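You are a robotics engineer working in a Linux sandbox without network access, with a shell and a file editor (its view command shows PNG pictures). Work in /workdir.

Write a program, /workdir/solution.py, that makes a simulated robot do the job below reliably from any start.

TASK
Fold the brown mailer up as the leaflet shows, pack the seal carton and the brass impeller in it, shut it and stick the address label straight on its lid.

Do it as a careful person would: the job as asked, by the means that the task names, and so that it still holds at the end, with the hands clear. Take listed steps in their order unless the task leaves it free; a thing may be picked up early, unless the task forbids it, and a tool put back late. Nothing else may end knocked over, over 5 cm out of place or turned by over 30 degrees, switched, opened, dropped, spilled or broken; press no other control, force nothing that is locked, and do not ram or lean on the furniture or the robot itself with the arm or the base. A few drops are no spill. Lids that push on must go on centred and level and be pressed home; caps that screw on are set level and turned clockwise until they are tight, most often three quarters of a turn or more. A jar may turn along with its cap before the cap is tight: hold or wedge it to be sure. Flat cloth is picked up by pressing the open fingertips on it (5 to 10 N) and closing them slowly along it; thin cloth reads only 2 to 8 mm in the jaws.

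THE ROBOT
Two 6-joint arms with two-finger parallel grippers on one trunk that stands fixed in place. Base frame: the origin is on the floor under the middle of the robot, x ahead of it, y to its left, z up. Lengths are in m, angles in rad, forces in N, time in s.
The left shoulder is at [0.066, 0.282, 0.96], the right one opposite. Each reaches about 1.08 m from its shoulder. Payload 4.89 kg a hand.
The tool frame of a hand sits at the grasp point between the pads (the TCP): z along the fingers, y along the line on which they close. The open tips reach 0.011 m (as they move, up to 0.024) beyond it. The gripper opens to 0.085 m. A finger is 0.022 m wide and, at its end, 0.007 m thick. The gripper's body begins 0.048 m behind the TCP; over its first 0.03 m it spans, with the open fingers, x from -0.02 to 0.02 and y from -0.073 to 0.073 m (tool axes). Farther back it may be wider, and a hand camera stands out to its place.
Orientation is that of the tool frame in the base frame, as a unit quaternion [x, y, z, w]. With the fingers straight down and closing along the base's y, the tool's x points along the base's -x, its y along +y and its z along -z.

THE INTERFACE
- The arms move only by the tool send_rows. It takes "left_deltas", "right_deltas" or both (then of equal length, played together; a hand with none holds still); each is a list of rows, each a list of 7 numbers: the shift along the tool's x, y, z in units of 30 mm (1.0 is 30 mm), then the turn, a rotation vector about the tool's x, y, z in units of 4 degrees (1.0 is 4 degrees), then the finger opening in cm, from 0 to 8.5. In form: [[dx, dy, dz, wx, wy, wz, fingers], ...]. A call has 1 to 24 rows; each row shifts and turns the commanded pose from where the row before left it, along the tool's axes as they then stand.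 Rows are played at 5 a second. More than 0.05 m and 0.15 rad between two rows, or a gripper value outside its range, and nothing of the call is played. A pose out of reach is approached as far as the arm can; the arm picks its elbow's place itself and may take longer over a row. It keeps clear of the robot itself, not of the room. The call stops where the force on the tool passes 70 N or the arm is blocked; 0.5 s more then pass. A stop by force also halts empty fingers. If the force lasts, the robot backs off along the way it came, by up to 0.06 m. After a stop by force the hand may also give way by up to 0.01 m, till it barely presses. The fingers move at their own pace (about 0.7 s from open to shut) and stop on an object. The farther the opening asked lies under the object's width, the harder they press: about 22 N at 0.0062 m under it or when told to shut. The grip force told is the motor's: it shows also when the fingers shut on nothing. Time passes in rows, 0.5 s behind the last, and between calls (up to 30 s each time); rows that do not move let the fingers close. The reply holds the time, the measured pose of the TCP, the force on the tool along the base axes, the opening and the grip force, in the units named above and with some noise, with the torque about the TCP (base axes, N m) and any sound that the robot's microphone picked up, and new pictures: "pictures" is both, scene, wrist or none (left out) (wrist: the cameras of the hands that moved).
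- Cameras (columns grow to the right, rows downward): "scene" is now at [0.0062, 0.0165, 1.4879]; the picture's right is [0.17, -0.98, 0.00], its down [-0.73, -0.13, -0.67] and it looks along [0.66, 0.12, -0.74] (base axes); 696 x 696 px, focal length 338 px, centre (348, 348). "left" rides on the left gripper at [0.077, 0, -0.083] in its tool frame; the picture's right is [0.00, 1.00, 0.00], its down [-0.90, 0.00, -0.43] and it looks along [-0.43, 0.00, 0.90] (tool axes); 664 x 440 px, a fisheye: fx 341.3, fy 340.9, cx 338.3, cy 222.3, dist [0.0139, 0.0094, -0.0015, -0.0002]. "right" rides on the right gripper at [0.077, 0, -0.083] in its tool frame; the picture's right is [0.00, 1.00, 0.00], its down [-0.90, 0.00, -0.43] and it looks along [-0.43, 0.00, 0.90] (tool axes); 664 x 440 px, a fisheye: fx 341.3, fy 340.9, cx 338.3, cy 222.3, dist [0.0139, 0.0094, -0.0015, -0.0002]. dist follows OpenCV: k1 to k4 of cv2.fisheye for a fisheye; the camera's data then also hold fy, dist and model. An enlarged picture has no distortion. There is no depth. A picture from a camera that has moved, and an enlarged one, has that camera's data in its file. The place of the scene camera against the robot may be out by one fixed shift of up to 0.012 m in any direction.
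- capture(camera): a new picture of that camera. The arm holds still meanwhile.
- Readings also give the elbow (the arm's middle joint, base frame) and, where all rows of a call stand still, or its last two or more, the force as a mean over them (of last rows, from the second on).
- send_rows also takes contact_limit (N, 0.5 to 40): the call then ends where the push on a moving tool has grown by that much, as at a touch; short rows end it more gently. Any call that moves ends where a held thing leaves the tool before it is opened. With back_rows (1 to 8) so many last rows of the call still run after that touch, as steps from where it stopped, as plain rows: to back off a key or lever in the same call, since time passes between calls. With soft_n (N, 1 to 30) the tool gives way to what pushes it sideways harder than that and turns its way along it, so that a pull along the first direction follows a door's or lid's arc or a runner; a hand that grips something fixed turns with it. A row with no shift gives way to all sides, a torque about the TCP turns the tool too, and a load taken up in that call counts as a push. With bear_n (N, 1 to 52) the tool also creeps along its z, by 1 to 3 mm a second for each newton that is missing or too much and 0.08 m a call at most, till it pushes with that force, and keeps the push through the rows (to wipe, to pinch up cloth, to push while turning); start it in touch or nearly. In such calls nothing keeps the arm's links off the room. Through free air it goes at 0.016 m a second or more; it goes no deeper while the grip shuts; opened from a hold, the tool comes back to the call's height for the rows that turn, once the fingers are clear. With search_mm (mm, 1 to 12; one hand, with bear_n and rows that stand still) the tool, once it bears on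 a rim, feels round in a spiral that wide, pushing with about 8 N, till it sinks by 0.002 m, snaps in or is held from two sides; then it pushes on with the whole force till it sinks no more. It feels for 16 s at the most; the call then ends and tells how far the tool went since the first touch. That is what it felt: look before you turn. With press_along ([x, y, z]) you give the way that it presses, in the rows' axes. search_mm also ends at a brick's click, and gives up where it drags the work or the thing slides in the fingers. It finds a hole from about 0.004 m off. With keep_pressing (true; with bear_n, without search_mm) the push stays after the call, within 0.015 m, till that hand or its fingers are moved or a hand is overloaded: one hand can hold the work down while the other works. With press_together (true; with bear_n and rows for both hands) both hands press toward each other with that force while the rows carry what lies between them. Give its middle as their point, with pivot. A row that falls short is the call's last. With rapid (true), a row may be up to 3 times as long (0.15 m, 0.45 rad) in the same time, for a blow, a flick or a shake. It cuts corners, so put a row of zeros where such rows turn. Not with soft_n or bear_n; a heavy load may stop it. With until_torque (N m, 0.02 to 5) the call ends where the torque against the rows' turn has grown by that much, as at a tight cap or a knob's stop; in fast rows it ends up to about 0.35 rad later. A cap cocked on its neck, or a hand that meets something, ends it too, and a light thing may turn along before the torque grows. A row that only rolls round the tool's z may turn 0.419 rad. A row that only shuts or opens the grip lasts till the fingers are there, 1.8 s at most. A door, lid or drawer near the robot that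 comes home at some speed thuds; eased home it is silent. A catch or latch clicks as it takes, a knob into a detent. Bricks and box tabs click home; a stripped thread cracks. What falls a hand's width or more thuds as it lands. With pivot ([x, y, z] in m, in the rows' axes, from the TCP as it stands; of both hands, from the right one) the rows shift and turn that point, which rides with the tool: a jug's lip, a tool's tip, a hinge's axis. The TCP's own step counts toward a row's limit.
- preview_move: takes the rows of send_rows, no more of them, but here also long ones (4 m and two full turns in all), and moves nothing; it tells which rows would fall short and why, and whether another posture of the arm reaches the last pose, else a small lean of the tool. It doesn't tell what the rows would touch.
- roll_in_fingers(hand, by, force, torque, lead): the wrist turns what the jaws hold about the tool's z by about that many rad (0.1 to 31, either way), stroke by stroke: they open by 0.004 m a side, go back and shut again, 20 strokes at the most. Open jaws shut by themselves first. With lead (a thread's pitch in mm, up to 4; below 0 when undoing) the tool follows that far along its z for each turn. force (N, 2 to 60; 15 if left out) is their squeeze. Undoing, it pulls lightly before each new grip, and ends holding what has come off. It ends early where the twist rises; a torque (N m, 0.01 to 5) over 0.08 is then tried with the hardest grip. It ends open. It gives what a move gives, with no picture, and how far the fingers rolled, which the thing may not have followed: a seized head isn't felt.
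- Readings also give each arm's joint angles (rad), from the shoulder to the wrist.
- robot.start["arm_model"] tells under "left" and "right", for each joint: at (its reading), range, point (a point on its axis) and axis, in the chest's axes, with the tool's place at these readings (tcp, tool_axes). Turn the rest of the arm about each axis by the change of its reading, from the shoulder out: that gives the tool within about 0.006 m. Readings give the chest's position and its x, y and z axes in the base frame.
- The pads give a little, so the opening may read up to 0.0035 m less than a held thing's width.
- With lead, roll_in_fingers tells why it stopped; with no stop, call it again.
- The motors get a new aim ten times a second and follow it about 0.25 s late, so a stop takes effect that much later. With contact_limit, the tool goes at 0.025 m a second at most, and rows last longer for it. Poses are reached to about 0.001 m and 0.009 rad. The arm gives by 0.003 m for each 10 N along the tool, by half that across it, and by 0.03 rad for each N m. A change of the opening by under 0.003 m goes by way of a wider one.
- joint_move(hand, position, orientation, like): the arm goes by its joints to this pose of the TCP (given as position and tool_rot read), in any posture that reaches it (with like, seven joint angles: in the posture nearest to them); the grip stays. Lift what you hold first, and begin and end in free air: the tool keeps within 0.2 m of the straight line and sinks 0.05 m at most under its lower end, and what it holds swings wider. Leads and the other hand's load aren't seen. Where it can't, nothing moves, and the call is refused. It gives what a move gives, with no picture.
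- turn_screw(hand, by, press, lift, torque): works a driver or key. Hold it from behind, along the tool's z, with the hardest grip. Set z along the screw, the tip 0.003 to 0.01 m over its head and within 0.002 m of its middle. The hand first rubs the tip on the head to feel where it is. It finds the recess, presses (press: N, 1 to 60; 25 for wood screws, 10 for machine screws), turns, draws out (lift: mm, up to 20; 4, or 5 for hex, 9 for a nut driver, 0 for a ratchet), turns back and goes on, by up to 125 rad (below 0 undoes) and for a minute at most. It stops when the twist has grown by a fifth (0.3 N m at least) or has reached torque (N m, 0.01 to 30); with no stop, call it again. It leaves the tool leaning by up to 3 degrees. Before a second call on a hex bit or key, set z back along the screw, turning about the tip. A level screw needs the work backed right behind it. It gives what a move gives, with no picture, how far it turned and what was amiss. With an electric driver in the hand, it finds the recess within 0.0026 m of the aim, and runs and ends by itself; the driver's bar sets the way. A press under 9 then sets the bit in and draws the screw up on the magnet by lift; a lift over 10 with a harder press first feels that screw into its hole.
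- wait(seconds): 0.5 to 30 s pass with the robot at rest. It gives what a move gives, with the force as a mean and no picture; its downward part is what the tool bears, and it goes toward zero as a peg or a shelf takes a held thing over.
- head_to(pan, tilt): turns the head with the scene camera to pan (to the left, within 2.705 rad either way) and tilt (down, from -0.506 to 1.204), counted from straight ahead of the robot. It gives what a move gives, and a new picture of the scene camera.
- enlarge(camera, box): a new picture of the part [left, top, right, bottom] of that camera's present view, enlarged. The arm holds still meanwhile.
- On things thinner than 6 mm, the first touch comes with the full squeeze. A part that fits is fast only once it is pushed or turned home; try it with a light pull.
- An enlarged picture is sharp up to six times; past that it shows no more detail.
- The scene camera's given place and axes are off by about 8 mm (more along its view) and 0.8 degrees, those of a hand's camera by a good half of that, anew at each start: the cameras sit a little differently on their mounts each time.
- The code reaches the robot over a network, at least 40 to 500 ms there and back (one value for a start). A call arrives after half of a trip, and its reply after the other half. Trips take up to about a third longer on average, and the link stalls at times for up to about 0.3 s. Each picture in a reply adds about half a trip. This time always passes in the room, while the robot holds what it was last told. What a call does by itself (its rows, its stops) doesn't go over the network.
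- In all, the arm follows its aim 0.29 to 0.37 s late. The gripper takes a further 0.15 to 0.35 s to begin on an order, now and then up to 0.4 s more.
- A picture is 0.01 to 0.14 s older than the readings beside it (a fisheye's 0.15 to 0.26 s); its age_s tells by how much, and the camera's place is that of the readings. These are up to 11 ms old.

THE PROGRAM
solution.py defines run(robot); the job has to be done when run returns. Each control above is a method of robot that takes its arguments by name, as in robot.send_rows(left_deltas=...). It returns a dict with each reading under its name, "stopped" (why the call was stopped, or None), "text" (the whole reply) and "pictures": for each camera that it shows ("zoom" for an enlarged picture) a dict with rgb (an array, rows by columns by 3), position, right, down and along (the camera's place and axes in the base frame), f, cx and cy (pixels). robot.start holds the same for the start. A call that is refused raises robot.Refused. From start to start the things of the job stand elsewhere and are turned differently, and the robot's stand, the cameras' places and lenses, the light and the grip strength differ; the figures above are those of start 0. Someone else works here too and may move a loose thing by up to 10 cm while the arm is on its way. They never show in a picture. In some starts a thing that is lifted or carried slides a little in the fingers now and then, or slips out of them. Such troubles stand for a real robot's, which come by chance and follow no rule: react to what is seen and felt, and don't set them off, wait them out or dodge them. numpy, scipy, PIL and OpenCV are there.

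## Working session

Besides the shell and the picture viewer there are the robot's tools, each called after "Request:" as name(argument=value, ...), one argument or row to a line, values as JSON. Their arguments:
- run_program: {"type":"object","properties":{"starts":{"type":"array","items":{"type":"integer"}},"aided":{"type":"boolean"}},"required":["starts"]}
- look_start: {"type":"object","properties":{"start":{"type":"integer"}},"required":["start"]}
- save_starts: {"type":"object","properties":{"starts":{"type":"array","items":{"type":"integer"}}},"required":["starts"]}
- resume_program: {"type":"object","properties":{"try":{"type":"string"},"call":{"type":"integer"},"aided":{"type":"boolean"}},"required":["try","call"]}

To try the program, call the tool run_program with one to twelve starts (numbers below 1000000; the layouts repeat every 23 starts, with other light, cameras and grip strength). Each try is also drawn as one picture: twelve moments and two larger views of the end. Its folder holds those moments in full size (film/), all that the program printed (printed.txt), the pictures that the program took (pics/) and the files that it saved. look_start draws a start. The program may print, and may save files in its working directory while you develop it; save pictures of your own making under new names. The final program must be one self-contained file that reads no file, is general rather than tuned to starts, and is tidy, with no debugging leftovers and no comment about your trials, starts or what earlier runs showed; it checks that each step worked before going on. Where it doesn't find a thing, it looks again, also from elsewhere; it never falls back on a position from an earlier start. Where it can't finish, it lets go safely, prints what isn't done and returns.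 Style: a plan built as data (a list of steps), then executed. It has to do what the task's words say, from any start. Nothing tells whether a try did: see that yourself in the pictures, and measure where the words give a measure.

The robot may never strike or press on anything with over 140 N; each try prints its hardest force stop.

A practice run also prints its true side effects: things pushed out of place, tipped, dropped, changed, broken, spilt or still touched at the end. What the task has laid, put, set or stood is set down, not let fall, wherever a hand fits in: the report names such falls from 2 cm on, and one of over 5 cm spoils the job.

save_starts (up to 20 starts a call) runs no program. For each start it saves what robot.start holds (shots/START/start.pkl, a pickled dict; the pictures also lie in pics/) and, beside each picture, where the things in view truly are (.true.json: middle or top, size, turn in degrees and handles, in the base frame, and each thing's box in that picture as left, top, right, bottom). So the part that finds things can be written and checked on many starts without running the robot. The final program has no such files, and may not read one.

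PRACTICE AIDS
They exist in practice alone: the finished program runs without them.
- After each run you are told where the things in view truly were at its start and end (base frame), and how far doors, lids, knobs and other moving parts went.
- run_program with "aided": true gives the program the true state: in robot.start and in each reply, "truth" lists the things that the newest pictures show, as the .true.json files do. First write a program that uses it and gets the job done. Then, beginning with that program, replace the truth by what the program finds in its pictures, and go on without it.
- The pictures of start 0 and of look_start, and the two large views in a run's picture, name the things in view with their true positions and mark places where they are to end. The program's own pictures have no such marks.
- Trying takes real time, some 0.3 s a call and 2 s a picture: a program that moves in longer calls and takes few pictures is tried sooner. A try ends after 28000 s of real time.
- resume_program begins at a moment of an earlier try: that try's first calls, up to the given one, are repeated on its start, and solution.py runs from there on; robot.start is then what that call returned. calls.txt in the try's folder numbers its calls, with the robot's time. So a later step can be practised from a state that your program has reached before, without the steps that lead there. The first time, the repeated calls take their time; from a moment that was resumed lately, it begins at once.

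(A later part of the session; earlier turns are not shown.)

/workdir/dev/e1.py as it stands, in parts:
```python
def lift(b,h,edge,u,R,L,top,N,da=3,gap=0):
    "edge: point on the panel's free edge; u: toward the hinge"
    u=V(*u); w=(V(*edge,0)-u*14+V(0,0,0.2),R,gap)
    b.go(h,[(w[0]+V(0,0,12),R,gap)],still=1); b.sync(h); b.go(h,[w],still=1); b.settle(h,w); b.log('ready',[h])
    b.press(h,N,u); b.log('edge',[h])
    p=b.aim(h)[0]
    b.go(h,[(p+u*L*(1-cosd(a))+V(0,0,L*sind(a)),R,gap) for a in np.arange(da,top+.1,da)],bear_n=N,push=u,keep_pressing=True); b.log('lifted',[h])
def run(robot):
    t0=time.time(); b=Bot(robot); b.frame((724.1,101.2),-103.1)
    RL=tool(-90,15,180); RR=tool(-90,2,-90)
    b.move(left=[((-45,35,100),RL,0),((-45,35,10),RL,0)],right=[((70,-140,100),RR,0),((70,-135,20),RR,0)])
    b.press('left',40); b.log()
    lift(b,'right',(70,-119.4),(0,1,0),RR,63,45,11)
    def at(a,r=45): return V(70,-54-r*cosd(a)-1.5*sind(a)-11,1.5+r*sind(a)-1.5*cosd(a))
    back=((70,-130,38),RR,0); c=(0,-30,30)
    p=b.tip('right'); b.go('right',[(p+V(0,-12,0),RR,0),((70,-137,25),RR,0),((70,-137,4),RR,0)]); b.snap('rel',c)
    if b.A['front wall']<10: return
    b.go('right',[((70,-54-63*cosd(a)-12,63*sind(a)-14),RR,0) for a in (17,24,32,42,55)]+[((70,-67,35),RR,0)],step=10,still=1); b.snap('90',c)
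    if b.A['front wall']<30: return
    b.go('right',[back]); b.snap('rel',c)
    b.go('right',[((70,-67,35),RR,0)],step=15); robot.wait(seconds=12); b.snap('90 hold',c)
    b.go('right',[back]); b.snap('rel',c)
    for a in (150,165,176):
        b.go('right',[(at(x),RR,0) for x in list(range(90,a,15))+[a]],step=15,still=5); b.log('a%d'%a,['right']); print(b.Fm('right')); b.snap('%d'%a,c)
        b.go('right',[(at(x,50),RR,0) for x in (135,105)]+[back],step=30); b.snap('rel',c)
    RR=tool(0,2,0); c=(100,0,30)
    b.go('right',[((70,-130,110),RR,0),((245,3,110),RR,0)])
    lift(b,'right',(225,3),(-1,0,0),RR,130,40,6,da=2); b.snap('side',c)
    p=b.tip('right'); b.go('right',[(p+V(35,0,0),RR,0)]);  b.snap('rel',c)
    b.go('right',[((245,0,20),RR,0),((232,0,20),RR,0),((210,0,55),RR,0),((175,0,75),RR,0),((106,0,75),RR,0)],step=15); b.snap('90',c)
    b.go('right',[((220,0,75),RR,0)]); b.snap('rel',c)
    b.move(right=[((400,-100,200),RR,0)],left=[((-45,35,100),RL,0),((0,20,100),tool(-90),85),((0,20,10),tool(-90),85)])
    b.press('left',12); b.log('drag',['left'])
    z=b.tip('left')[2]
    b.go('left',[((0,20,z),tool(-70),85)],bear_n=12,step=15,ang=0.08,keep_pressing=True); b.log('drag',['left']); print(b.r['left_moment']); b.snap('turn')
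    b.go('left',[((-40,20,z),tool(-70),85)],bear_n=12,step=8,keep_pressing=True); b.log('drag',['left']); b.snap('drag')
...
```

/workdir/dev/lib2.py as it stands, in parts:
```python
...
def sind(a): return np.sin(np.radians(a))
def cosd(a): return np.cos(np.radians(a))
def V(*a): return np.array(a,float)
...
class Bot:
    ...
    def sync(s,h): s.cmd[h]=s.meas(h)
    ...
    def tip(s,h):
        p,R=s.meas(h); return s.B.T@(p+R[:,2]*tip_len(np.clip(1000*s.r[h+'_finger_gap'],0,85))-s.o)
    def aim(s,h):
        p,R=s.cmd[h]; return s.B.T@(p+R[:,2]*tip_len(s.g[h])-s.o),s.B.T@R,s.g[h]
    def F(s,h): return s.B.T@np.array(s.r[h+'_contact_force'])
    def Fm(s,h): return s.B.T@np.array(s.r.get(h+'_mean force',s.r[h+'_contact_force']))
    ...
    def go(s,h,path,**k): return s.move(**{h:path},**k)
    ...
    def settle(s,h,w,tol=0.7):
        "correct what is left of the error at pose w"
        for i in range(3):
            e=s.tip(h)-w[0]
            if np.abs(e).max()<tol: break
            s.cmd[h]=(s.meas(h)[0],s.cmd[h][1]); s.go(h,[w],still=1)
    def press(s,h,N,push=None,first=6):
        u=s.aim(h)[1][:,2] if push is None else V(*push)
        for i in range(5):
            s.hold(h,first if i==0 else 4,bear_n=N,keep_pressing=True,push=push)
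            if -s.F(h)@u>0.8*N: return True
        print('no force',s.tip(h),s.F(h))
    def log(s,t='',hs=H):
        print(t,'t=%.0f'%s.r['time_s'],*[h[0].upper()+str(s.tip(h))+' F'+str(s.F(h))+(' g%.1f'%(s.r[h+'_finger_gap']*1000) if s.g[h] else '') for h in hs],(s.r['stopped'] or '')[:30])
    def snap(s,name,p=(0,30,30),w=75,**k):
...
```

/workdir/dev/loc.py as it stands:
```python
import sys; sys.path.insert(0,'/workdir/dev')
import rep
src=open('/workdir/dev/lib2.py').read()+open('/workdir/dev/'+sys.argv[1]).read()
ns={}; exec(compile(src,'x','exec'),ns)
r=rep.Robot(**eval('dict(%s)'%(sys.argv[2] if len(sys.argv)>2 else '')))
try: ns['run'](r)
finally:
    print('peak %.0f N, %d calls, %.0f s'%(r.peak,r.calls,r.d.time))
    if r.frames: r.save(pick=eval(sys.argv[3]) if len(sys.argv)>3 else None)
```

View /tmp/a.png

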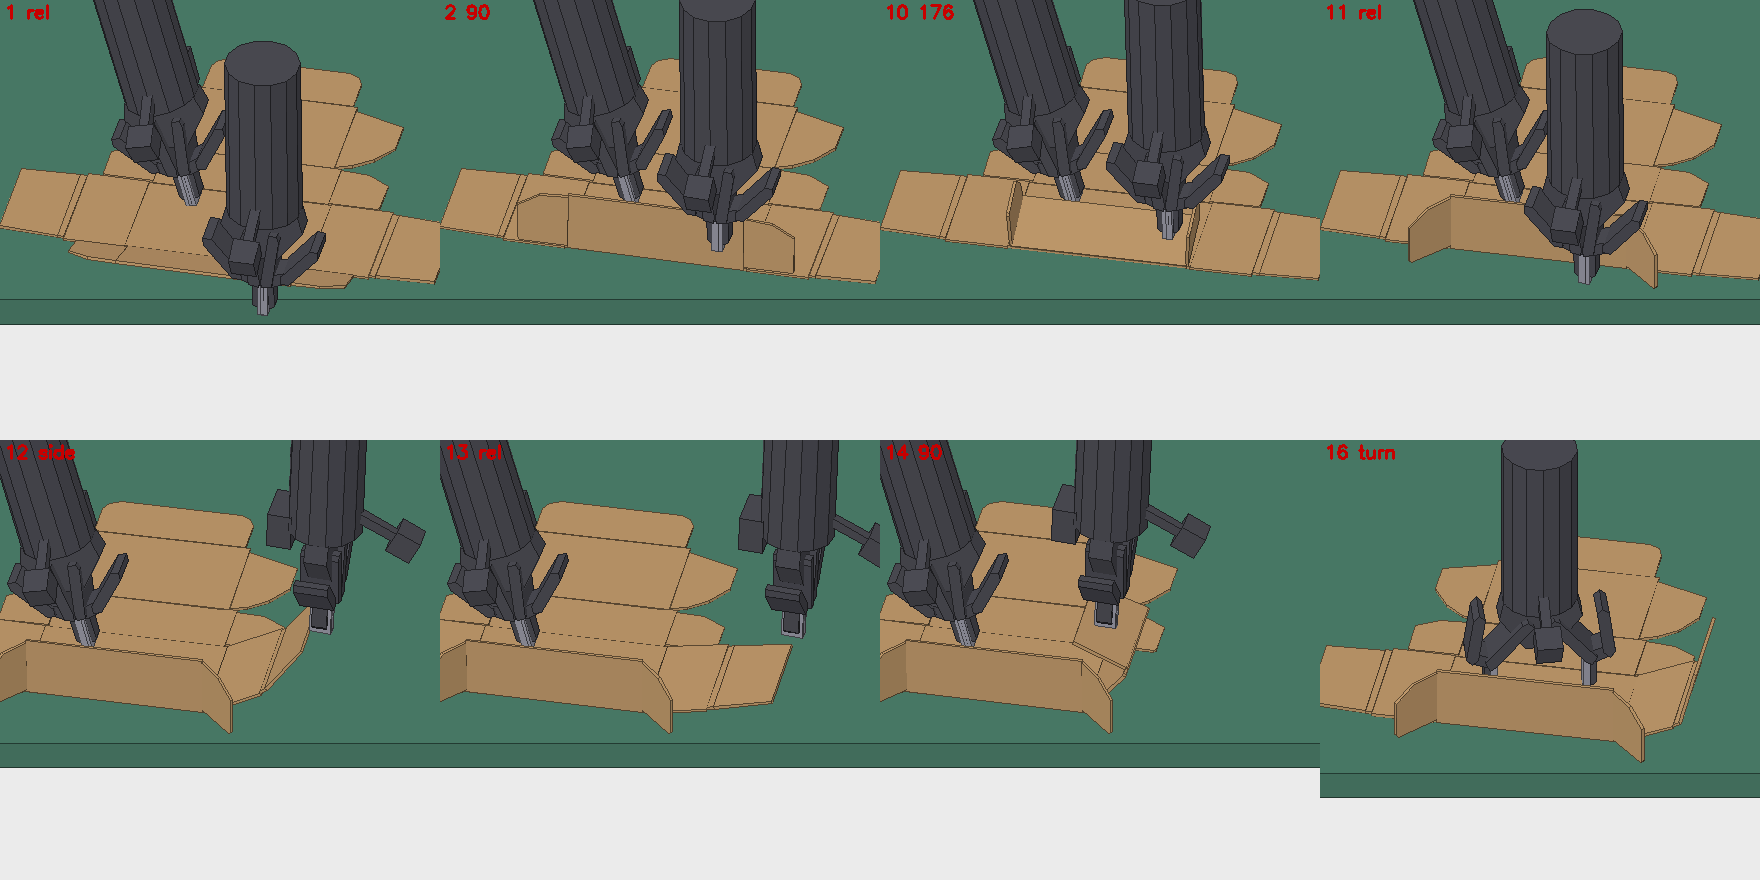

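```bash
cd /workdir; python3 - <<'E'
s=open('dev/e1.py').read()
s=s.replace("for a in (150,165,176):","for a in (143,):")
s=s.replace("""    b.go('right',[((70,-130,110),RR,0),((245,3,110),RR,0)])
""","""    b.go('right',[((70,-130,110),RR,0),((160,84,110),RR,0)])
    lift(b,'right',(141.7,84),(-1,0,0),RR,52,48,6,da=4); b.snap('ear',c)
    p=b.tip('right'); b.go('right',[(p+V(12,0,0),RR,0),((160,84,25),RR,0),((160,84,3),RR,0)]); b.snap('rel',c)
    def at(a,r=38): return V(90+r*cosd(a)+1.5*sind(a)+11,84,1.5+r*sind(a)-1.5*cosd(a))
    b.go('right',[((90+52*cosd(a)+12,84,52*sind(a)-12),RR,0) for a in (17,24,32,42,55)],step=10)
    for a in (135,160,178):
        b.go('right',[(at(x),RR,0) for x in list(range(75,a,15))+[a]],step=15,still=5); b.log('a%d'%a,['right']); print(b.Fm('right')); b.snap('%d'%a,c)
        b.go('right',[(at(x,42),RR,0) for x in (135,105,70)],step=30); b.snap('rel',c)
    b.go('right',[((160,84,110),RR,0),((245,3,110),RR,0)])
""")
open('dev/e1.py','w').write(s)
E
python3 dev/loc.py e1.py | grep -A14 -E "#7|peak" | cut -c1-120; cat dev/lib2.py dev/e1.py > solution.py
```

```text
   #7 rel @[2. 3. 1.] -101/0 FW=76
ready t=37 R[155.7  84.1   0.2] F[0.2 0.7 0.9] 
edge t=39 R[152.2  83.2   0.2] F[8.8 0.2 1. ] 
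lifted t=42 R[136.   82.7  38.4] F[ 5.7 -0.9  3.4] 
   #8 ear @[2. 3. 1.] -101/0 FW=75 RBE=47
   #9 rel @[2. 3. 1.] -101/0 FW=75 RBE=22
a135 t=48 R[74.4 84.1 29.8] F[ 1.6 -0.1  0.6] 
[ 1.4 -0.7  0.7]
   #10 135 @[2. 3. 1.] -101/0 FW=75 RBE=134
   #11 rel @[2. 3. 1.] -101/0 FW=75 RBE=76
a160 t=53 R[64.8 84.  16.5] F[ 0.6 -0.9  1.9] 
[ 0.1 -0.8  1.8]
   #12 160 @[2. 3. 1.] -101/0 FW=75 RBE=158
   #13 rel @[2. 3. 1.] -101/0 FW=75 RBE=90
a178 t=58 R[61.9 84.1  5. ] F[-0.2 -1.1  2.3] 
--
peak 41 N, 40 calls, 87 s
```

Request:
run_program(
  starts=[0],
  aided=true,
)

```text
start 0: the program ran to its end; ended at 16 s after 8 calls; force stops 0; side effects: ml box is still touched; picture: runs/013_start0/film.png
truly, at the start (base frame, m): brown mailer middle [0.724, 0.101, 0.741], turned -103.0 degrees; seal carton middle [0.834, -0.19, 0.749], turned -50.0 degrees; brown mailer inside top [0.728, 0.1, 0.743], turned -103.0 degrees; brass impeller middle [0.728, -0.191, 0.749], turned 21.0 degrees; address label middle [0.857, 0.378, 0.815], turned -76.0 degrees; brown mailer left front ear middle [0.666, 0.233, 0.741], turned to -0.0 degrees (shut 90.0, open 0.0); brown mailer left inner wall middle [0.769, 0.29, 0.741], turned to 0.0 degrees (shut 90.0, open 0.0); brown mailer left wall top middle [0.761, 0.257, 0.741], turned to 0.0 degrees (shut 90.0, open 0.0); brown mailer left outer wall middle [0.753, 0.223, 0.741], turned to -0.0 degrees (shut 90.0, open 0.0); brown mailer front wall middle [0.639, 0.122, 0.741], turned to 0.0 degrees (shut 90.0, open 0.0); label feeder middle [0.891, 0.387, 0.777], turned -76.0 degrees; brown mailer left back ear middle [0.835, 0.193, 0.741], turned to 0.0 degrees (shut 90.0, open 0.0); brown mailer right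 inner wall middle [0.679, -0.088, 0.741], turned to 0.0 degrees (shut 90.0, open 0.0); brown mailer right wall top middle [0.687, -0.054, 0.741], turned to 0.0 degrees (shut 90.0, open 0.0); brown mailer right front ear middle [0.613, 0.009, 0.741], turned to -0.0 degrees (shut 90.0, open 0.0); brown mailer right outer wall middle [0.695, -0.02, 0.741], turned to -0.0 degrees (shut 90.0, open 0.0)
truly, at the end (base frame, m): brown mailer middle [0.728, 0.098, 0.741], turned -102.0 degrees; seal carton middle [0.834, -0.19, 0.749], turned -50.0 degrees; brown mailer inside top [0.732, 0.097, 0.743], turned -102.0 degrees; brass impeller middle [0.728, -0.191, 0.749], turned 21.0 degrees; address label middle [0.857, 0.378, 0.815], turned -76.0 degrees; brown mailer back wall middle [0.814, 0.08, 0.742], turned to 0.1 degrees (shut 90.0, open 0.0); brown mailer right front ear middle [0.62, 0.003, 0.742], turned to 0.0 degrees (shut 90.0, open 0.0); brown mailer left back ear middle [0.836, 0.192, 0.742], turned to 0.1 degrees (shut 90.0, open 0.0); brown mailer left outer wall middle [0.753, 0.22, 0.742], turned to 0.1 degrees (shut 90.0, open 0.0); brown mailer front wall middle [0.642, 0.116, 0.742], turned to -0.0 degrees (shut 90.0, open 0.0); brown mailer left wall top middle [0.761, 0.254, 0.742], turned to -0.0 degrees (shut 90.0, open 0.0); brown mailer left front ear middle [0.667, 0.228, 0.741], turned to 0.0 degrees (shut 90.0, open 0.0); brown mailer lid middle [0.899, 0.062, 0.742], turned to -0.1 degrees (shut 90.0, open 0.0); brown mailer left inner wall middle [0.768, 0.288, 0.742], turned to -0.0 degrees (shut 90.0, open 0.0); brown mailer left lid wing middle [0.921, 0.165, 0.742], turned to 0.0 degrees (shut 90.0, open 0.0); brown mailer right outer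 wall middle [0.702, -0.025, 0.742], turned to 0.2 degrees (shut 90.0, open 0.0)
truly, parts that move: brown mailer left front ear turns from 90 (shut) to 0 (open) degrees: -0 at the start, -0 to -0 on the way, 0 at the end; brown mailer left inner wall turns from 90 (shut) to 0 (open) degrees: 0 at the start, 0 to 0 on the way, -0 at the end; brown mailer left wall top turns from 90 (shut) to 0 (open) degrees: 0 at the start, 0 to 0 on the way, -0 at the end; brown mailer left outer wall turns from 90 (shut) to 0 (open) degrees: -0 at the start, -0 to 0.1 on the way, 0.1 at the end; brown mailer front wall turns from 90 (shut) to 0 (open) degrees: 0 at the start, 0 to 0 on the way, -0 at the end; brown mailer left back ear turns from 90 (shut) to 0 (open) degrees: 0 at the start, 0 to 0.1 on the way, 0.1 at the end; brown mailer right inner wall turns from 90 (shut) to 0 (open) degrees: 0 at the start, 0 to 0 on the way, 0 at the end; brown mailer right wall top turns from 90 (shut) to 0 (open) degrees: 0 at the start, 0 to 0 on the way, -0 at the end
 t=5 L[-44.   37.    2.8] F[-10.3  -9.5  38. ] R[  70.9 -136.2   20.7] F[ 0.9  0.5 -0.4] 
ready t=8 R[  70.6 -133.2   -0.2] F[-0.  -0.3  0.6] 
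edge t=10 R[  71.8 -126.3   -0.4] F[  3.7 -10.3   1.8] 
lifted t=14 R[ 70.2 -73.9  44.7] F[0.  0.7 0.8] 
   #1 rel @[2. 5. 1.] -102/0
```

```bash
cd /workdir; python3 - <<'E'
s=open('dev/e1.py').read()
a=s.index('def lift'); z=s.index('def run')
s='''def lift(b,h,edge,u,R,L,top,N,da=3,gap=0):
    u=V(*u); w=(V(*edge,0)-u*14+V(0,0,0.0),R,gap)
    for attempt in range(3):
        b.go(h,[(w[0]+V(0,0,12),R,gap)],still=1); b.sync(h); b.go(h,[w],still=1); b.settle(h,w); b.log('ready',[h])
        b.press(h,N,u); b.log('edge',[h])
        p=b.aim(h)[0]; ok=True
        for a0,a1 in ((0,6),(6,15),(15,top)):
            p=b.aim(h)[0]
            b.go(h,[(p+u*L*(cosd(a0)-cosd(a))+V(0,0,L*(sind(a)-sind(a0))),R,gap) for a in np.arange(a0+da,a1+.1,da)],bear_n=N,push=u,keep_pressing=True); b.log('lifted',[h])
            if -b.F(h)@u<2: ok=False; break
        if ok: return True
        da/=2
'''+s[z:]
s=s.replace("right=[((70,-140,100),RR,0),((70,-135,20),RR,0)]","right=[((-44,-140,100),RR,0),((-44,-135,20),RR,0)]").replace("lift(b,'right',(70,-119.4)","lift(b,'right',(-44,-119.4)")
s=s.replace("((70,-137,25),RR,0),((70,-137,4)","((-44,-137,35),RR,0),((70,-137,25),RR,0),((70,-137,4)")
s=s.replace("    if b.A['front wall']<10: return\n","").replace("    if b.A['front wall']<30: return\n","")
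s=s.replace("lift(b,'right',(225,3),(-1,0,0),RR,130,40,6,da=2)","lift(b,'right',(225,3),(-1,0,0),RR,130,39,6,da=1.5)").replace("RR,52,48,6,da=4","RR,52,48,5,da=3")
open('dev/e1.py','w').write(s)
E
python3 dev/loc.py e1.py | grep -E "#|peak|REACH|ARM" | cut -c1-120 | tail -12; cat dev/lib2.py dev/e1.py > solution.py
```

```text
   #11 rel @[1. 2. 1.] -102/0 FW=76 RBE=76
   #12 160 @[1. 2. 1.] -102/0 FW=76 RBE=158
   #13 rel @[1. 2. 1.] -102/0 FW=76 RBE=90
   #14 178 @[1. 2. 1.] -102/0 FW=76 RBE=176
   #15 rel @[1. 2. 1.] -102/0 FW=76 RBE=101
   #16 side @[1. 2. 1.] -102/0 FW=76 RBE=99 RWT=32
   #17 rel @[1. 2. 1.] -102/0 FW=76 RBE=99 RWT=32
   #18 90 @[1. 2. 1.] -102/0 FW=76 RBE=99 RWT=32
   #19 rel @[1. 2. 1.] -102/0 FW=76 RBE=99 RWT=32
   #20 turn @[1. 2. 1.] -101/0 FW=76 RBE=99 RWT=32
   #21 drag @[-33.   2.   1.] -101/0 FW=76 RBE=99 RWT=32
peak 41 N, 61 calls, 139 s
```

Request:
run_program(
  starts=[0],
  aided=true,
)

```text
start 0: the program ran to its end; ended at 174 s after 134 calls; force stops 0; side effects: ml box is still touched; picture: runs/014_start0/film.png
truly, at the start (base frame, m): brown mailer middle [0.724, 0.101, 0.741], turned -103.0 degrees; seal carton middle [0.834, -0.19, 0.749], turned -50.0 degrees; brown mailer inside top [0.728, 0.1, 0.743], turned -103.0 degrees; brass impeller middle [0.728, -0.191, 0.749], turned 21.0 degrees; address label middle [0.857, 0.378, 0.815], turned -76.0 degrees; brown mailer left front ear middle [0.666, 0.233, 0.741], turned to -0.0 degrees (shut 90.0, open 0.0); brown mailer left inner wall middle [0.769, 0.29, 0.741], turned to 0.0 degrees (shut 90.0, open 0.0); brown mailer left wall top middle [0.761, 0.257, 0.741], turned to 0.0 degrees (shut 90.0, open 0.0); brown mailer left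 outer wall middle [0.753, 0.223, 0.741], turned to -0.0 degrees (shut 90.0, open 0.0); brown mailer front wall middle [0.639, 0.122, 0.741], turned to 0.0 degrees (shut 90.0, open 0.0); label feeder middle [0.891, 0.387, 0.777], turned -76.0 degrees; brown mailer left back ear middle [0.835, 0.193, 0.741], turned to 0.0 degrees (shut 90.0, open 0.0); brown mailer right inner wall middle [0.679, -0.088, 0.741], turned to 0.0 degrees (shut 90.0, open 0.0); brown mailer right wall top middle [0.687, -0.054, 0.741], turned to 0.0 degrees (shut 90.0, open 0.0); brown mailer right front ear middle [0.613, 0.009, 0.741], turned to -0.0 degrees (shut 90.0, open 0.0); brown mailer right outer wall middle [0.695, -0.02, 0.741], turned to -0.0 degrees (shut 90.0, open 0.0)
truly, at the end (base frame, m): brown mailer middle [0.747, 0.157, 0.741], turned -102.0 degrees; seal carton middle [0.834, -0.19, 0.749], turned -50.0 degrees; brown mailer inside top [0.751, 0.156, 0.743], turned -102.0 degrees; brass impeller middle [0.728, -0.191, 0.749], turned 21.0 degrees; address label middle [0.857, 0.378, 0.815], turned -76.0 degrees; brown mailer back wall middle [0.833, 0.138, 0.741], turned to 0.0 degrees (shut 90.0, open 0.0); brown mailer front wall middle [0.661, 0.176, 0.742], turned to 0.1 degrees (shut 90.0, open 0.0); brown mailer right outer wall middle [0.72, 0.035, 0.742], turned to 0.1 degrees (shut 90.0, open 0.0); brown mailer right back ear middle [0.807, 0.026, 0.742], turned to 0.2 degrees (shut 90.0, open 0.0); brown mailer right front ear middle [0.638, 0.063, 0.742], turned to 0.0 degrees (shut 90.0, open 0.0); brown mailer right wall top middle [0.713, 0.001, 0.742], turned to -0.0 degrees (shut 90.0, open 0.0); brown mailer left outer wall middle [0.773, 0.279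, 0.742], turned to 0.1 degrees (shut 90.0, open 0.0); brown mailer left back ear middle [0.856, 0.251, 0.742], turned to 0.2 degrees (shut 90.0, open 0.0); brown mailer lid middle [0.917, 0.12, 0.742], turned to -0.0 degrees (shut 90.0, open 0.0); brown mailer left front ear middle [0.687, 0.288, 0.742], turned to 0.2 degrees (shut 90.0, open 0.0); brown mailer right inner wall middle [0.705, -0.033, 0.742], turned to -0.0 degrees (shut 90.0, open 0.0)
truly, parts that move: brown mailer left front ear turns from 90 (shut) to 0 (open) degrees: -0 at the start, -0 to 0.2 on the way, 0.2 at the end; brown mailer left inner wall turns from 90 (shut) to 0 (open) degrees: 0 at the start, 0 to 0 on the way, 0 at the end; brown mailer left wall top turns from 90 (shut) to 0 (open) degrees: 0 at the start, 0 to 0 on the way, -0 at the end; brown mailer left outer wall turns from 90 (shut) to 0 (open) degrees: -0 at the start, -0 to 0.1 on the way, 0.1 at the end; brown mailer front wall turns from 90 (shut) to 0 (open) degrees: 0 at the start, 0 to 0.1 on the way, 0.1 at the end; brown mailer left back ear turns from 90 (shut) to 0 (open) degrees: 0 at the start, 0 to 0.2 on the way, 0.2 at the end; brown mailer right inner wall turns from 90 (shut) to 0 (open) degrees: 0 at the start, 0 to 0 on the way, -0 at the end; brown mailer right wall top turns from 90 (shut) to 0 (open) degrees: 0 at the start, 0 to 0 on the way, -0 at the end
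arm so far: 74 N | stops so far: 20
  !! hardest press of base, trunk or arm so far: 74 N | stops so far: 20
ready t=134 R[239.2   3.4   0.6] F[ 0.  -1.   3.5] 
  !! hardest press of base, trunk or arm so far: 74 N | stops so far: 20
  !! hardest press of base, trunk or arm so far: 74 N | stops so far: 20
  !! hardest press of base, trunk or arm so far: 74 N | stops so far: 20
  !! hardest press of base, trunk or arm so far: 74 N | stops so far: 20
  !! hardest press of base, trunk or arm so far: 74 N | stops so far: 20
no force [222.3   3.    0.6] [1.1 0.8 2.2]
edge t=142 R[222.3   3.    0.6] F[1.1 0.8 2.2] 
  !! hardest press of base, trunk or arm so far: 74 N | stops so far: 20
lifted t=144 R[209.9   3.4  13.4] F[ 0.4 -0.8 -1.2] 
  !! hardest press of base, trunk or arm so far: 74 N | stops so far: 20
  !! hardest press of base, trunk or arm so far: 74 N | stops so far: 20
ready t=146 R[238.6   2.3   0.5] F[ 0.2 -0.4  1.7] 
  !! hardest press of base, trunk or arm so far: 74 N | stops so far: 20
  !! hardest press of base, trunk or arm so far: 74 N | stops so far: 20
  !! hardest press of base, trunk or arm so far: 74 N | stops so far: 20
  !! hardest press of base, trunk or arm so far: 74 N | stops so far: 20
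  !! hardest press of base, trunk or arm so far: 74 N | stops so far: 20
no force [201.4   2.4   0.5] [0.3 0.2 0.8]
edge t=154 R[201.4   2.4   0.5] F[0.3 0.2 0.8] 
  !! hardest press of base, trunk or arm so far: 74 N | stops so far: 20
lifted t=158 R[173.6   2.2  13.1] F[-0.3  0.3  0. ] 
   #16 side @[-39.  10.   1.] -105/0
  !! hardest press of base, trunk or arm so far: 74 N | stops so far: 20
   #17 rel @[-39.  10.   1.] -105/0
  !! hardest press of base, trunk or arm so far: 74 N | stops so far: 20
   #18 90 @[-39.  10.   1.] -105/0
  !! hardest press of base, trunk or arm so far: 74 N | stops so far: 20
   #19 rel @[-39.  10.   1.] -105/0
  !! hardest press of base, trunk or arm so far: 74 N | stops so far: 20
  SHORT left [ 4.6 20.3  2.8] [-0. 20. 10.]
  !! hardest press of base, trunk or arm so far: 74 N | stops so far: 20
drag t=170 L[ 4.6 20.3  2.9] F[-0.1 -3.8 12.1] g85.4 
  !! hardest press of base, trunk or arm so far: 74 N | stops so far: 20
drag t=172 L[ 1.4 21.   1.8] F[ 1.8 -0.7 10.1] g87.3 
[-0.12, 0.05, -0.24]
   #20 turn @[-39.  10.   1.] -105/0
  !! hardest press of base, trunk or arm so far: 74 N | stops so far: 20
drag t=174 L[-39.8  19.9   2.8] F[ 3.  -1.3  9.8] g85.9 
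   #21 drag @[-60.  10.   1.] -102/0
333.2161371707916
```

```bash
cd /workdir; grep -v "hardest press" runs/014_start0/printed.txt | head -32 | cut -c1-260; grep -m3 -n "hardest press" runs/014_start0/printed.txt | cut -c1-400
```

```text
  !! right hand out of reach, approached as far as the arm can: row 14 (row 14: the arm would meet the other arm; short by 0.019 m and 0.0 rad)
  SHORT left [-46.1  35.3  40. ] [-45.  35.  10.]
  SHORT right [ -43.8 -138.7   65.3] [ -44. -135.   20.]
  !! left hand out of reach, approached as far as the arm can: row 1 (row 1: the arm would meet the robot's body; short by 0.0 m and 0.0 rad)
  !! left hand out of reach, approached as far as the arm can: row 1 (row 1: the arm would meet the robot's body; short by 0.0 m and 0.0 rad)
  !! left hand out of reach, approached as far as the arm can: row 1 (row 1: the arm would meet the robot's body; short by 0.0 m and 0.0 rad)
  !! left hand out of reach, approached as far as the arm can: row 1 (row 1: the arm would meet the robot's body; short by 0.0 m and 0.0 rad)
  !! left hand out of reach, approached as far as the arm can: row 1 (row 1: the arm would meet the robot's body; short by 0.0 m and 0.0 rad)
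no force [-42.1  35.2  24.2] [-0.6  0.4  0.8]
 t=8 L[-42.1  35.2  24.2] F[-0.6  0.4  0.8] R[ -43.7 -138.6   65.5] F[ 0.4 -0.1  0.1] 
  !! right hand out of reach, approached as far as the arm can: row 1 (row 1: the arm would meet the other arm; short by 0.004 m and 0.0 rad) | stops so far: 1 | stopped in row 2 (left hand): the arm was blocked (arm near the other arm); the commanded pose is 
  !! right hand out of reach, approached as far as the arm can: row 1 (row 1: the arm would meet the other arm; short by 0.022 m and 0.0 rad) | stops so far: 2 | stopped in row 1 (left hand): the arm was blocked (arm near the other arm); the commanded pose is 
  !! right hand out of reach, approached as far as the arm can: row 1 (row 1: the arm would meet the other arm; short by 0.005 m and 0.0 rad) | stops so far: 3 | stopped in row 1 (left hand): the arm was blocked (arm near the other arm); the commanded pose is 
  !! right hand out of reach, approached as far as the arm can: row 1 (row 1: the arm would meet the other arm; short by 0.011 m and 0.0 rad) | stops so far: 4 | stopped in row 1 (left hand): the arm was blocked (forearm on the other arm); the commanded pose i
  !! right hand out of reach, approached as far as the arm can: row 1 (row 1: the arm would meet the other arm; short by 0.011 m and 0.0 rad) | stops so far: 5 | stopped in row 1 (left hand): the arm was blocked (arm near the other arm); the commanded pose is 
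ready t=12 R[ -44.1 -137.9   62.8] F[-0.5 -0.5 -0.2] stopped in row 1 (left hand): 
  !! right hand out of reach, approached as far as the arm can: row 1 (row 1: the arm would meet the robot's body; short by 0.0 m and 0.0 rad) | stops so far: 5
  !! right hand out of reach, approached as far as the arm can: row 1 (row 1: the arm would meet the robot's body; short by 0.0 m and 0.0 rad) | stops so far: 5
  !! stops so far: 6 | stopped in row 1 (left hand): the arm was blocked (forearm on the other arm); the commanded pose is now the measured one
  !! right hand out of reach, approached as far as the arm can: row 1 (row 1: the arm would meet the robot's body; short by 0.0 m and 0.0 rad) | stops so far: 6
  !! right hand out of reach, approached as far as the arm can: row 1 (row 1: the arm would meet the robot's body; short by 0.0 m and 0.0 rad) | stops so far: 6
no force [ -44.9 -132.3   62.2] [ 0.5 -2.3 -1.6]
edge t=16 R[ -44.9 -132.3   62.2] F[ 0.5 -2.3 -1.6] 
  !! stops so far: 7 | stopped in row 1 (left hand): the arm was blocked (forearm on the other arm); the commanded pose is now the measured one
lifted t=17 R[ -44.9 -132.    62.4] F[ 0.5  0.  -0.5] stopped in row 1 (left hand): 
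  !! right hand out of reach, approached as far as the arm can: row 2 (row 2: the arm would meet the other arm; short by 0.021 m and 0.017 rad) | stops so far: 8 | stopped in row 2 (left hand): the arm was blocked (arm near the other arm); the commanded pose i
  !! right hand out of reach, approached as far as the arm can: row 2 (row 2: the arm would meet the other arm; short by 0.028 m and 0.017 rad) | the right wrist leant on something, up to 13 N | stops so far: 8
  SHORT right [ -43.6 -133.1   28.7] [ -44.  -133.4    0. ]
  !! right hand out of reach, approached as far as the arm can: row 1 (row 1: the arm would meet the other arm; short by 0.026 m and 0.0 rad) | the right wrist leant on something, up to 6 N | stops so far: 9 | stopped in row 1 (left hand): the arm was blocked 
  !! right hand out of reach, approached as far as the arm can: row 1 (row 1: the arm would meet the other arm; short by 0.028 m and 0.017 rad) | the right wrist leant on something, up to 8 N | stops so far: 9
  SHORT right [ -43.6 -132.9   27.6] [ -44.  -133.4    0. ]
  !! the left forearm leant on something, up to 6 N | stops so far: 10 | stopped in row 1 (left hand): the arm was blocked (forearm on the other arm); the commanded pose is now the measured one
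56:  !! the right wrist leant on something, up to 69 N | hardest press of base, trunk or arm so far: 74 N | stops so far: 20 | stopped in row 3 (right hand): the arm was blocked (hand on the other arm); the commanded pose is now the measured one
58:  !! right hand out of reach, approached as far as the arm can: row 2 (row 2: the arm would meet the other arm; short by 0.009 m and 0.0 rad) | the left forearm leant on something, up to 50 N | hardest press of base, trunk or arm so far: 74 N | stops so far: 20
61:  !! right hand out of reach, approached as far as the arm can: row 1 (row 1: the arm would meet the other arm; short by 0.006 m and 0.0 rad) | hardest press of base, trunk or arm so far: 74 N | stops so far: 20
```

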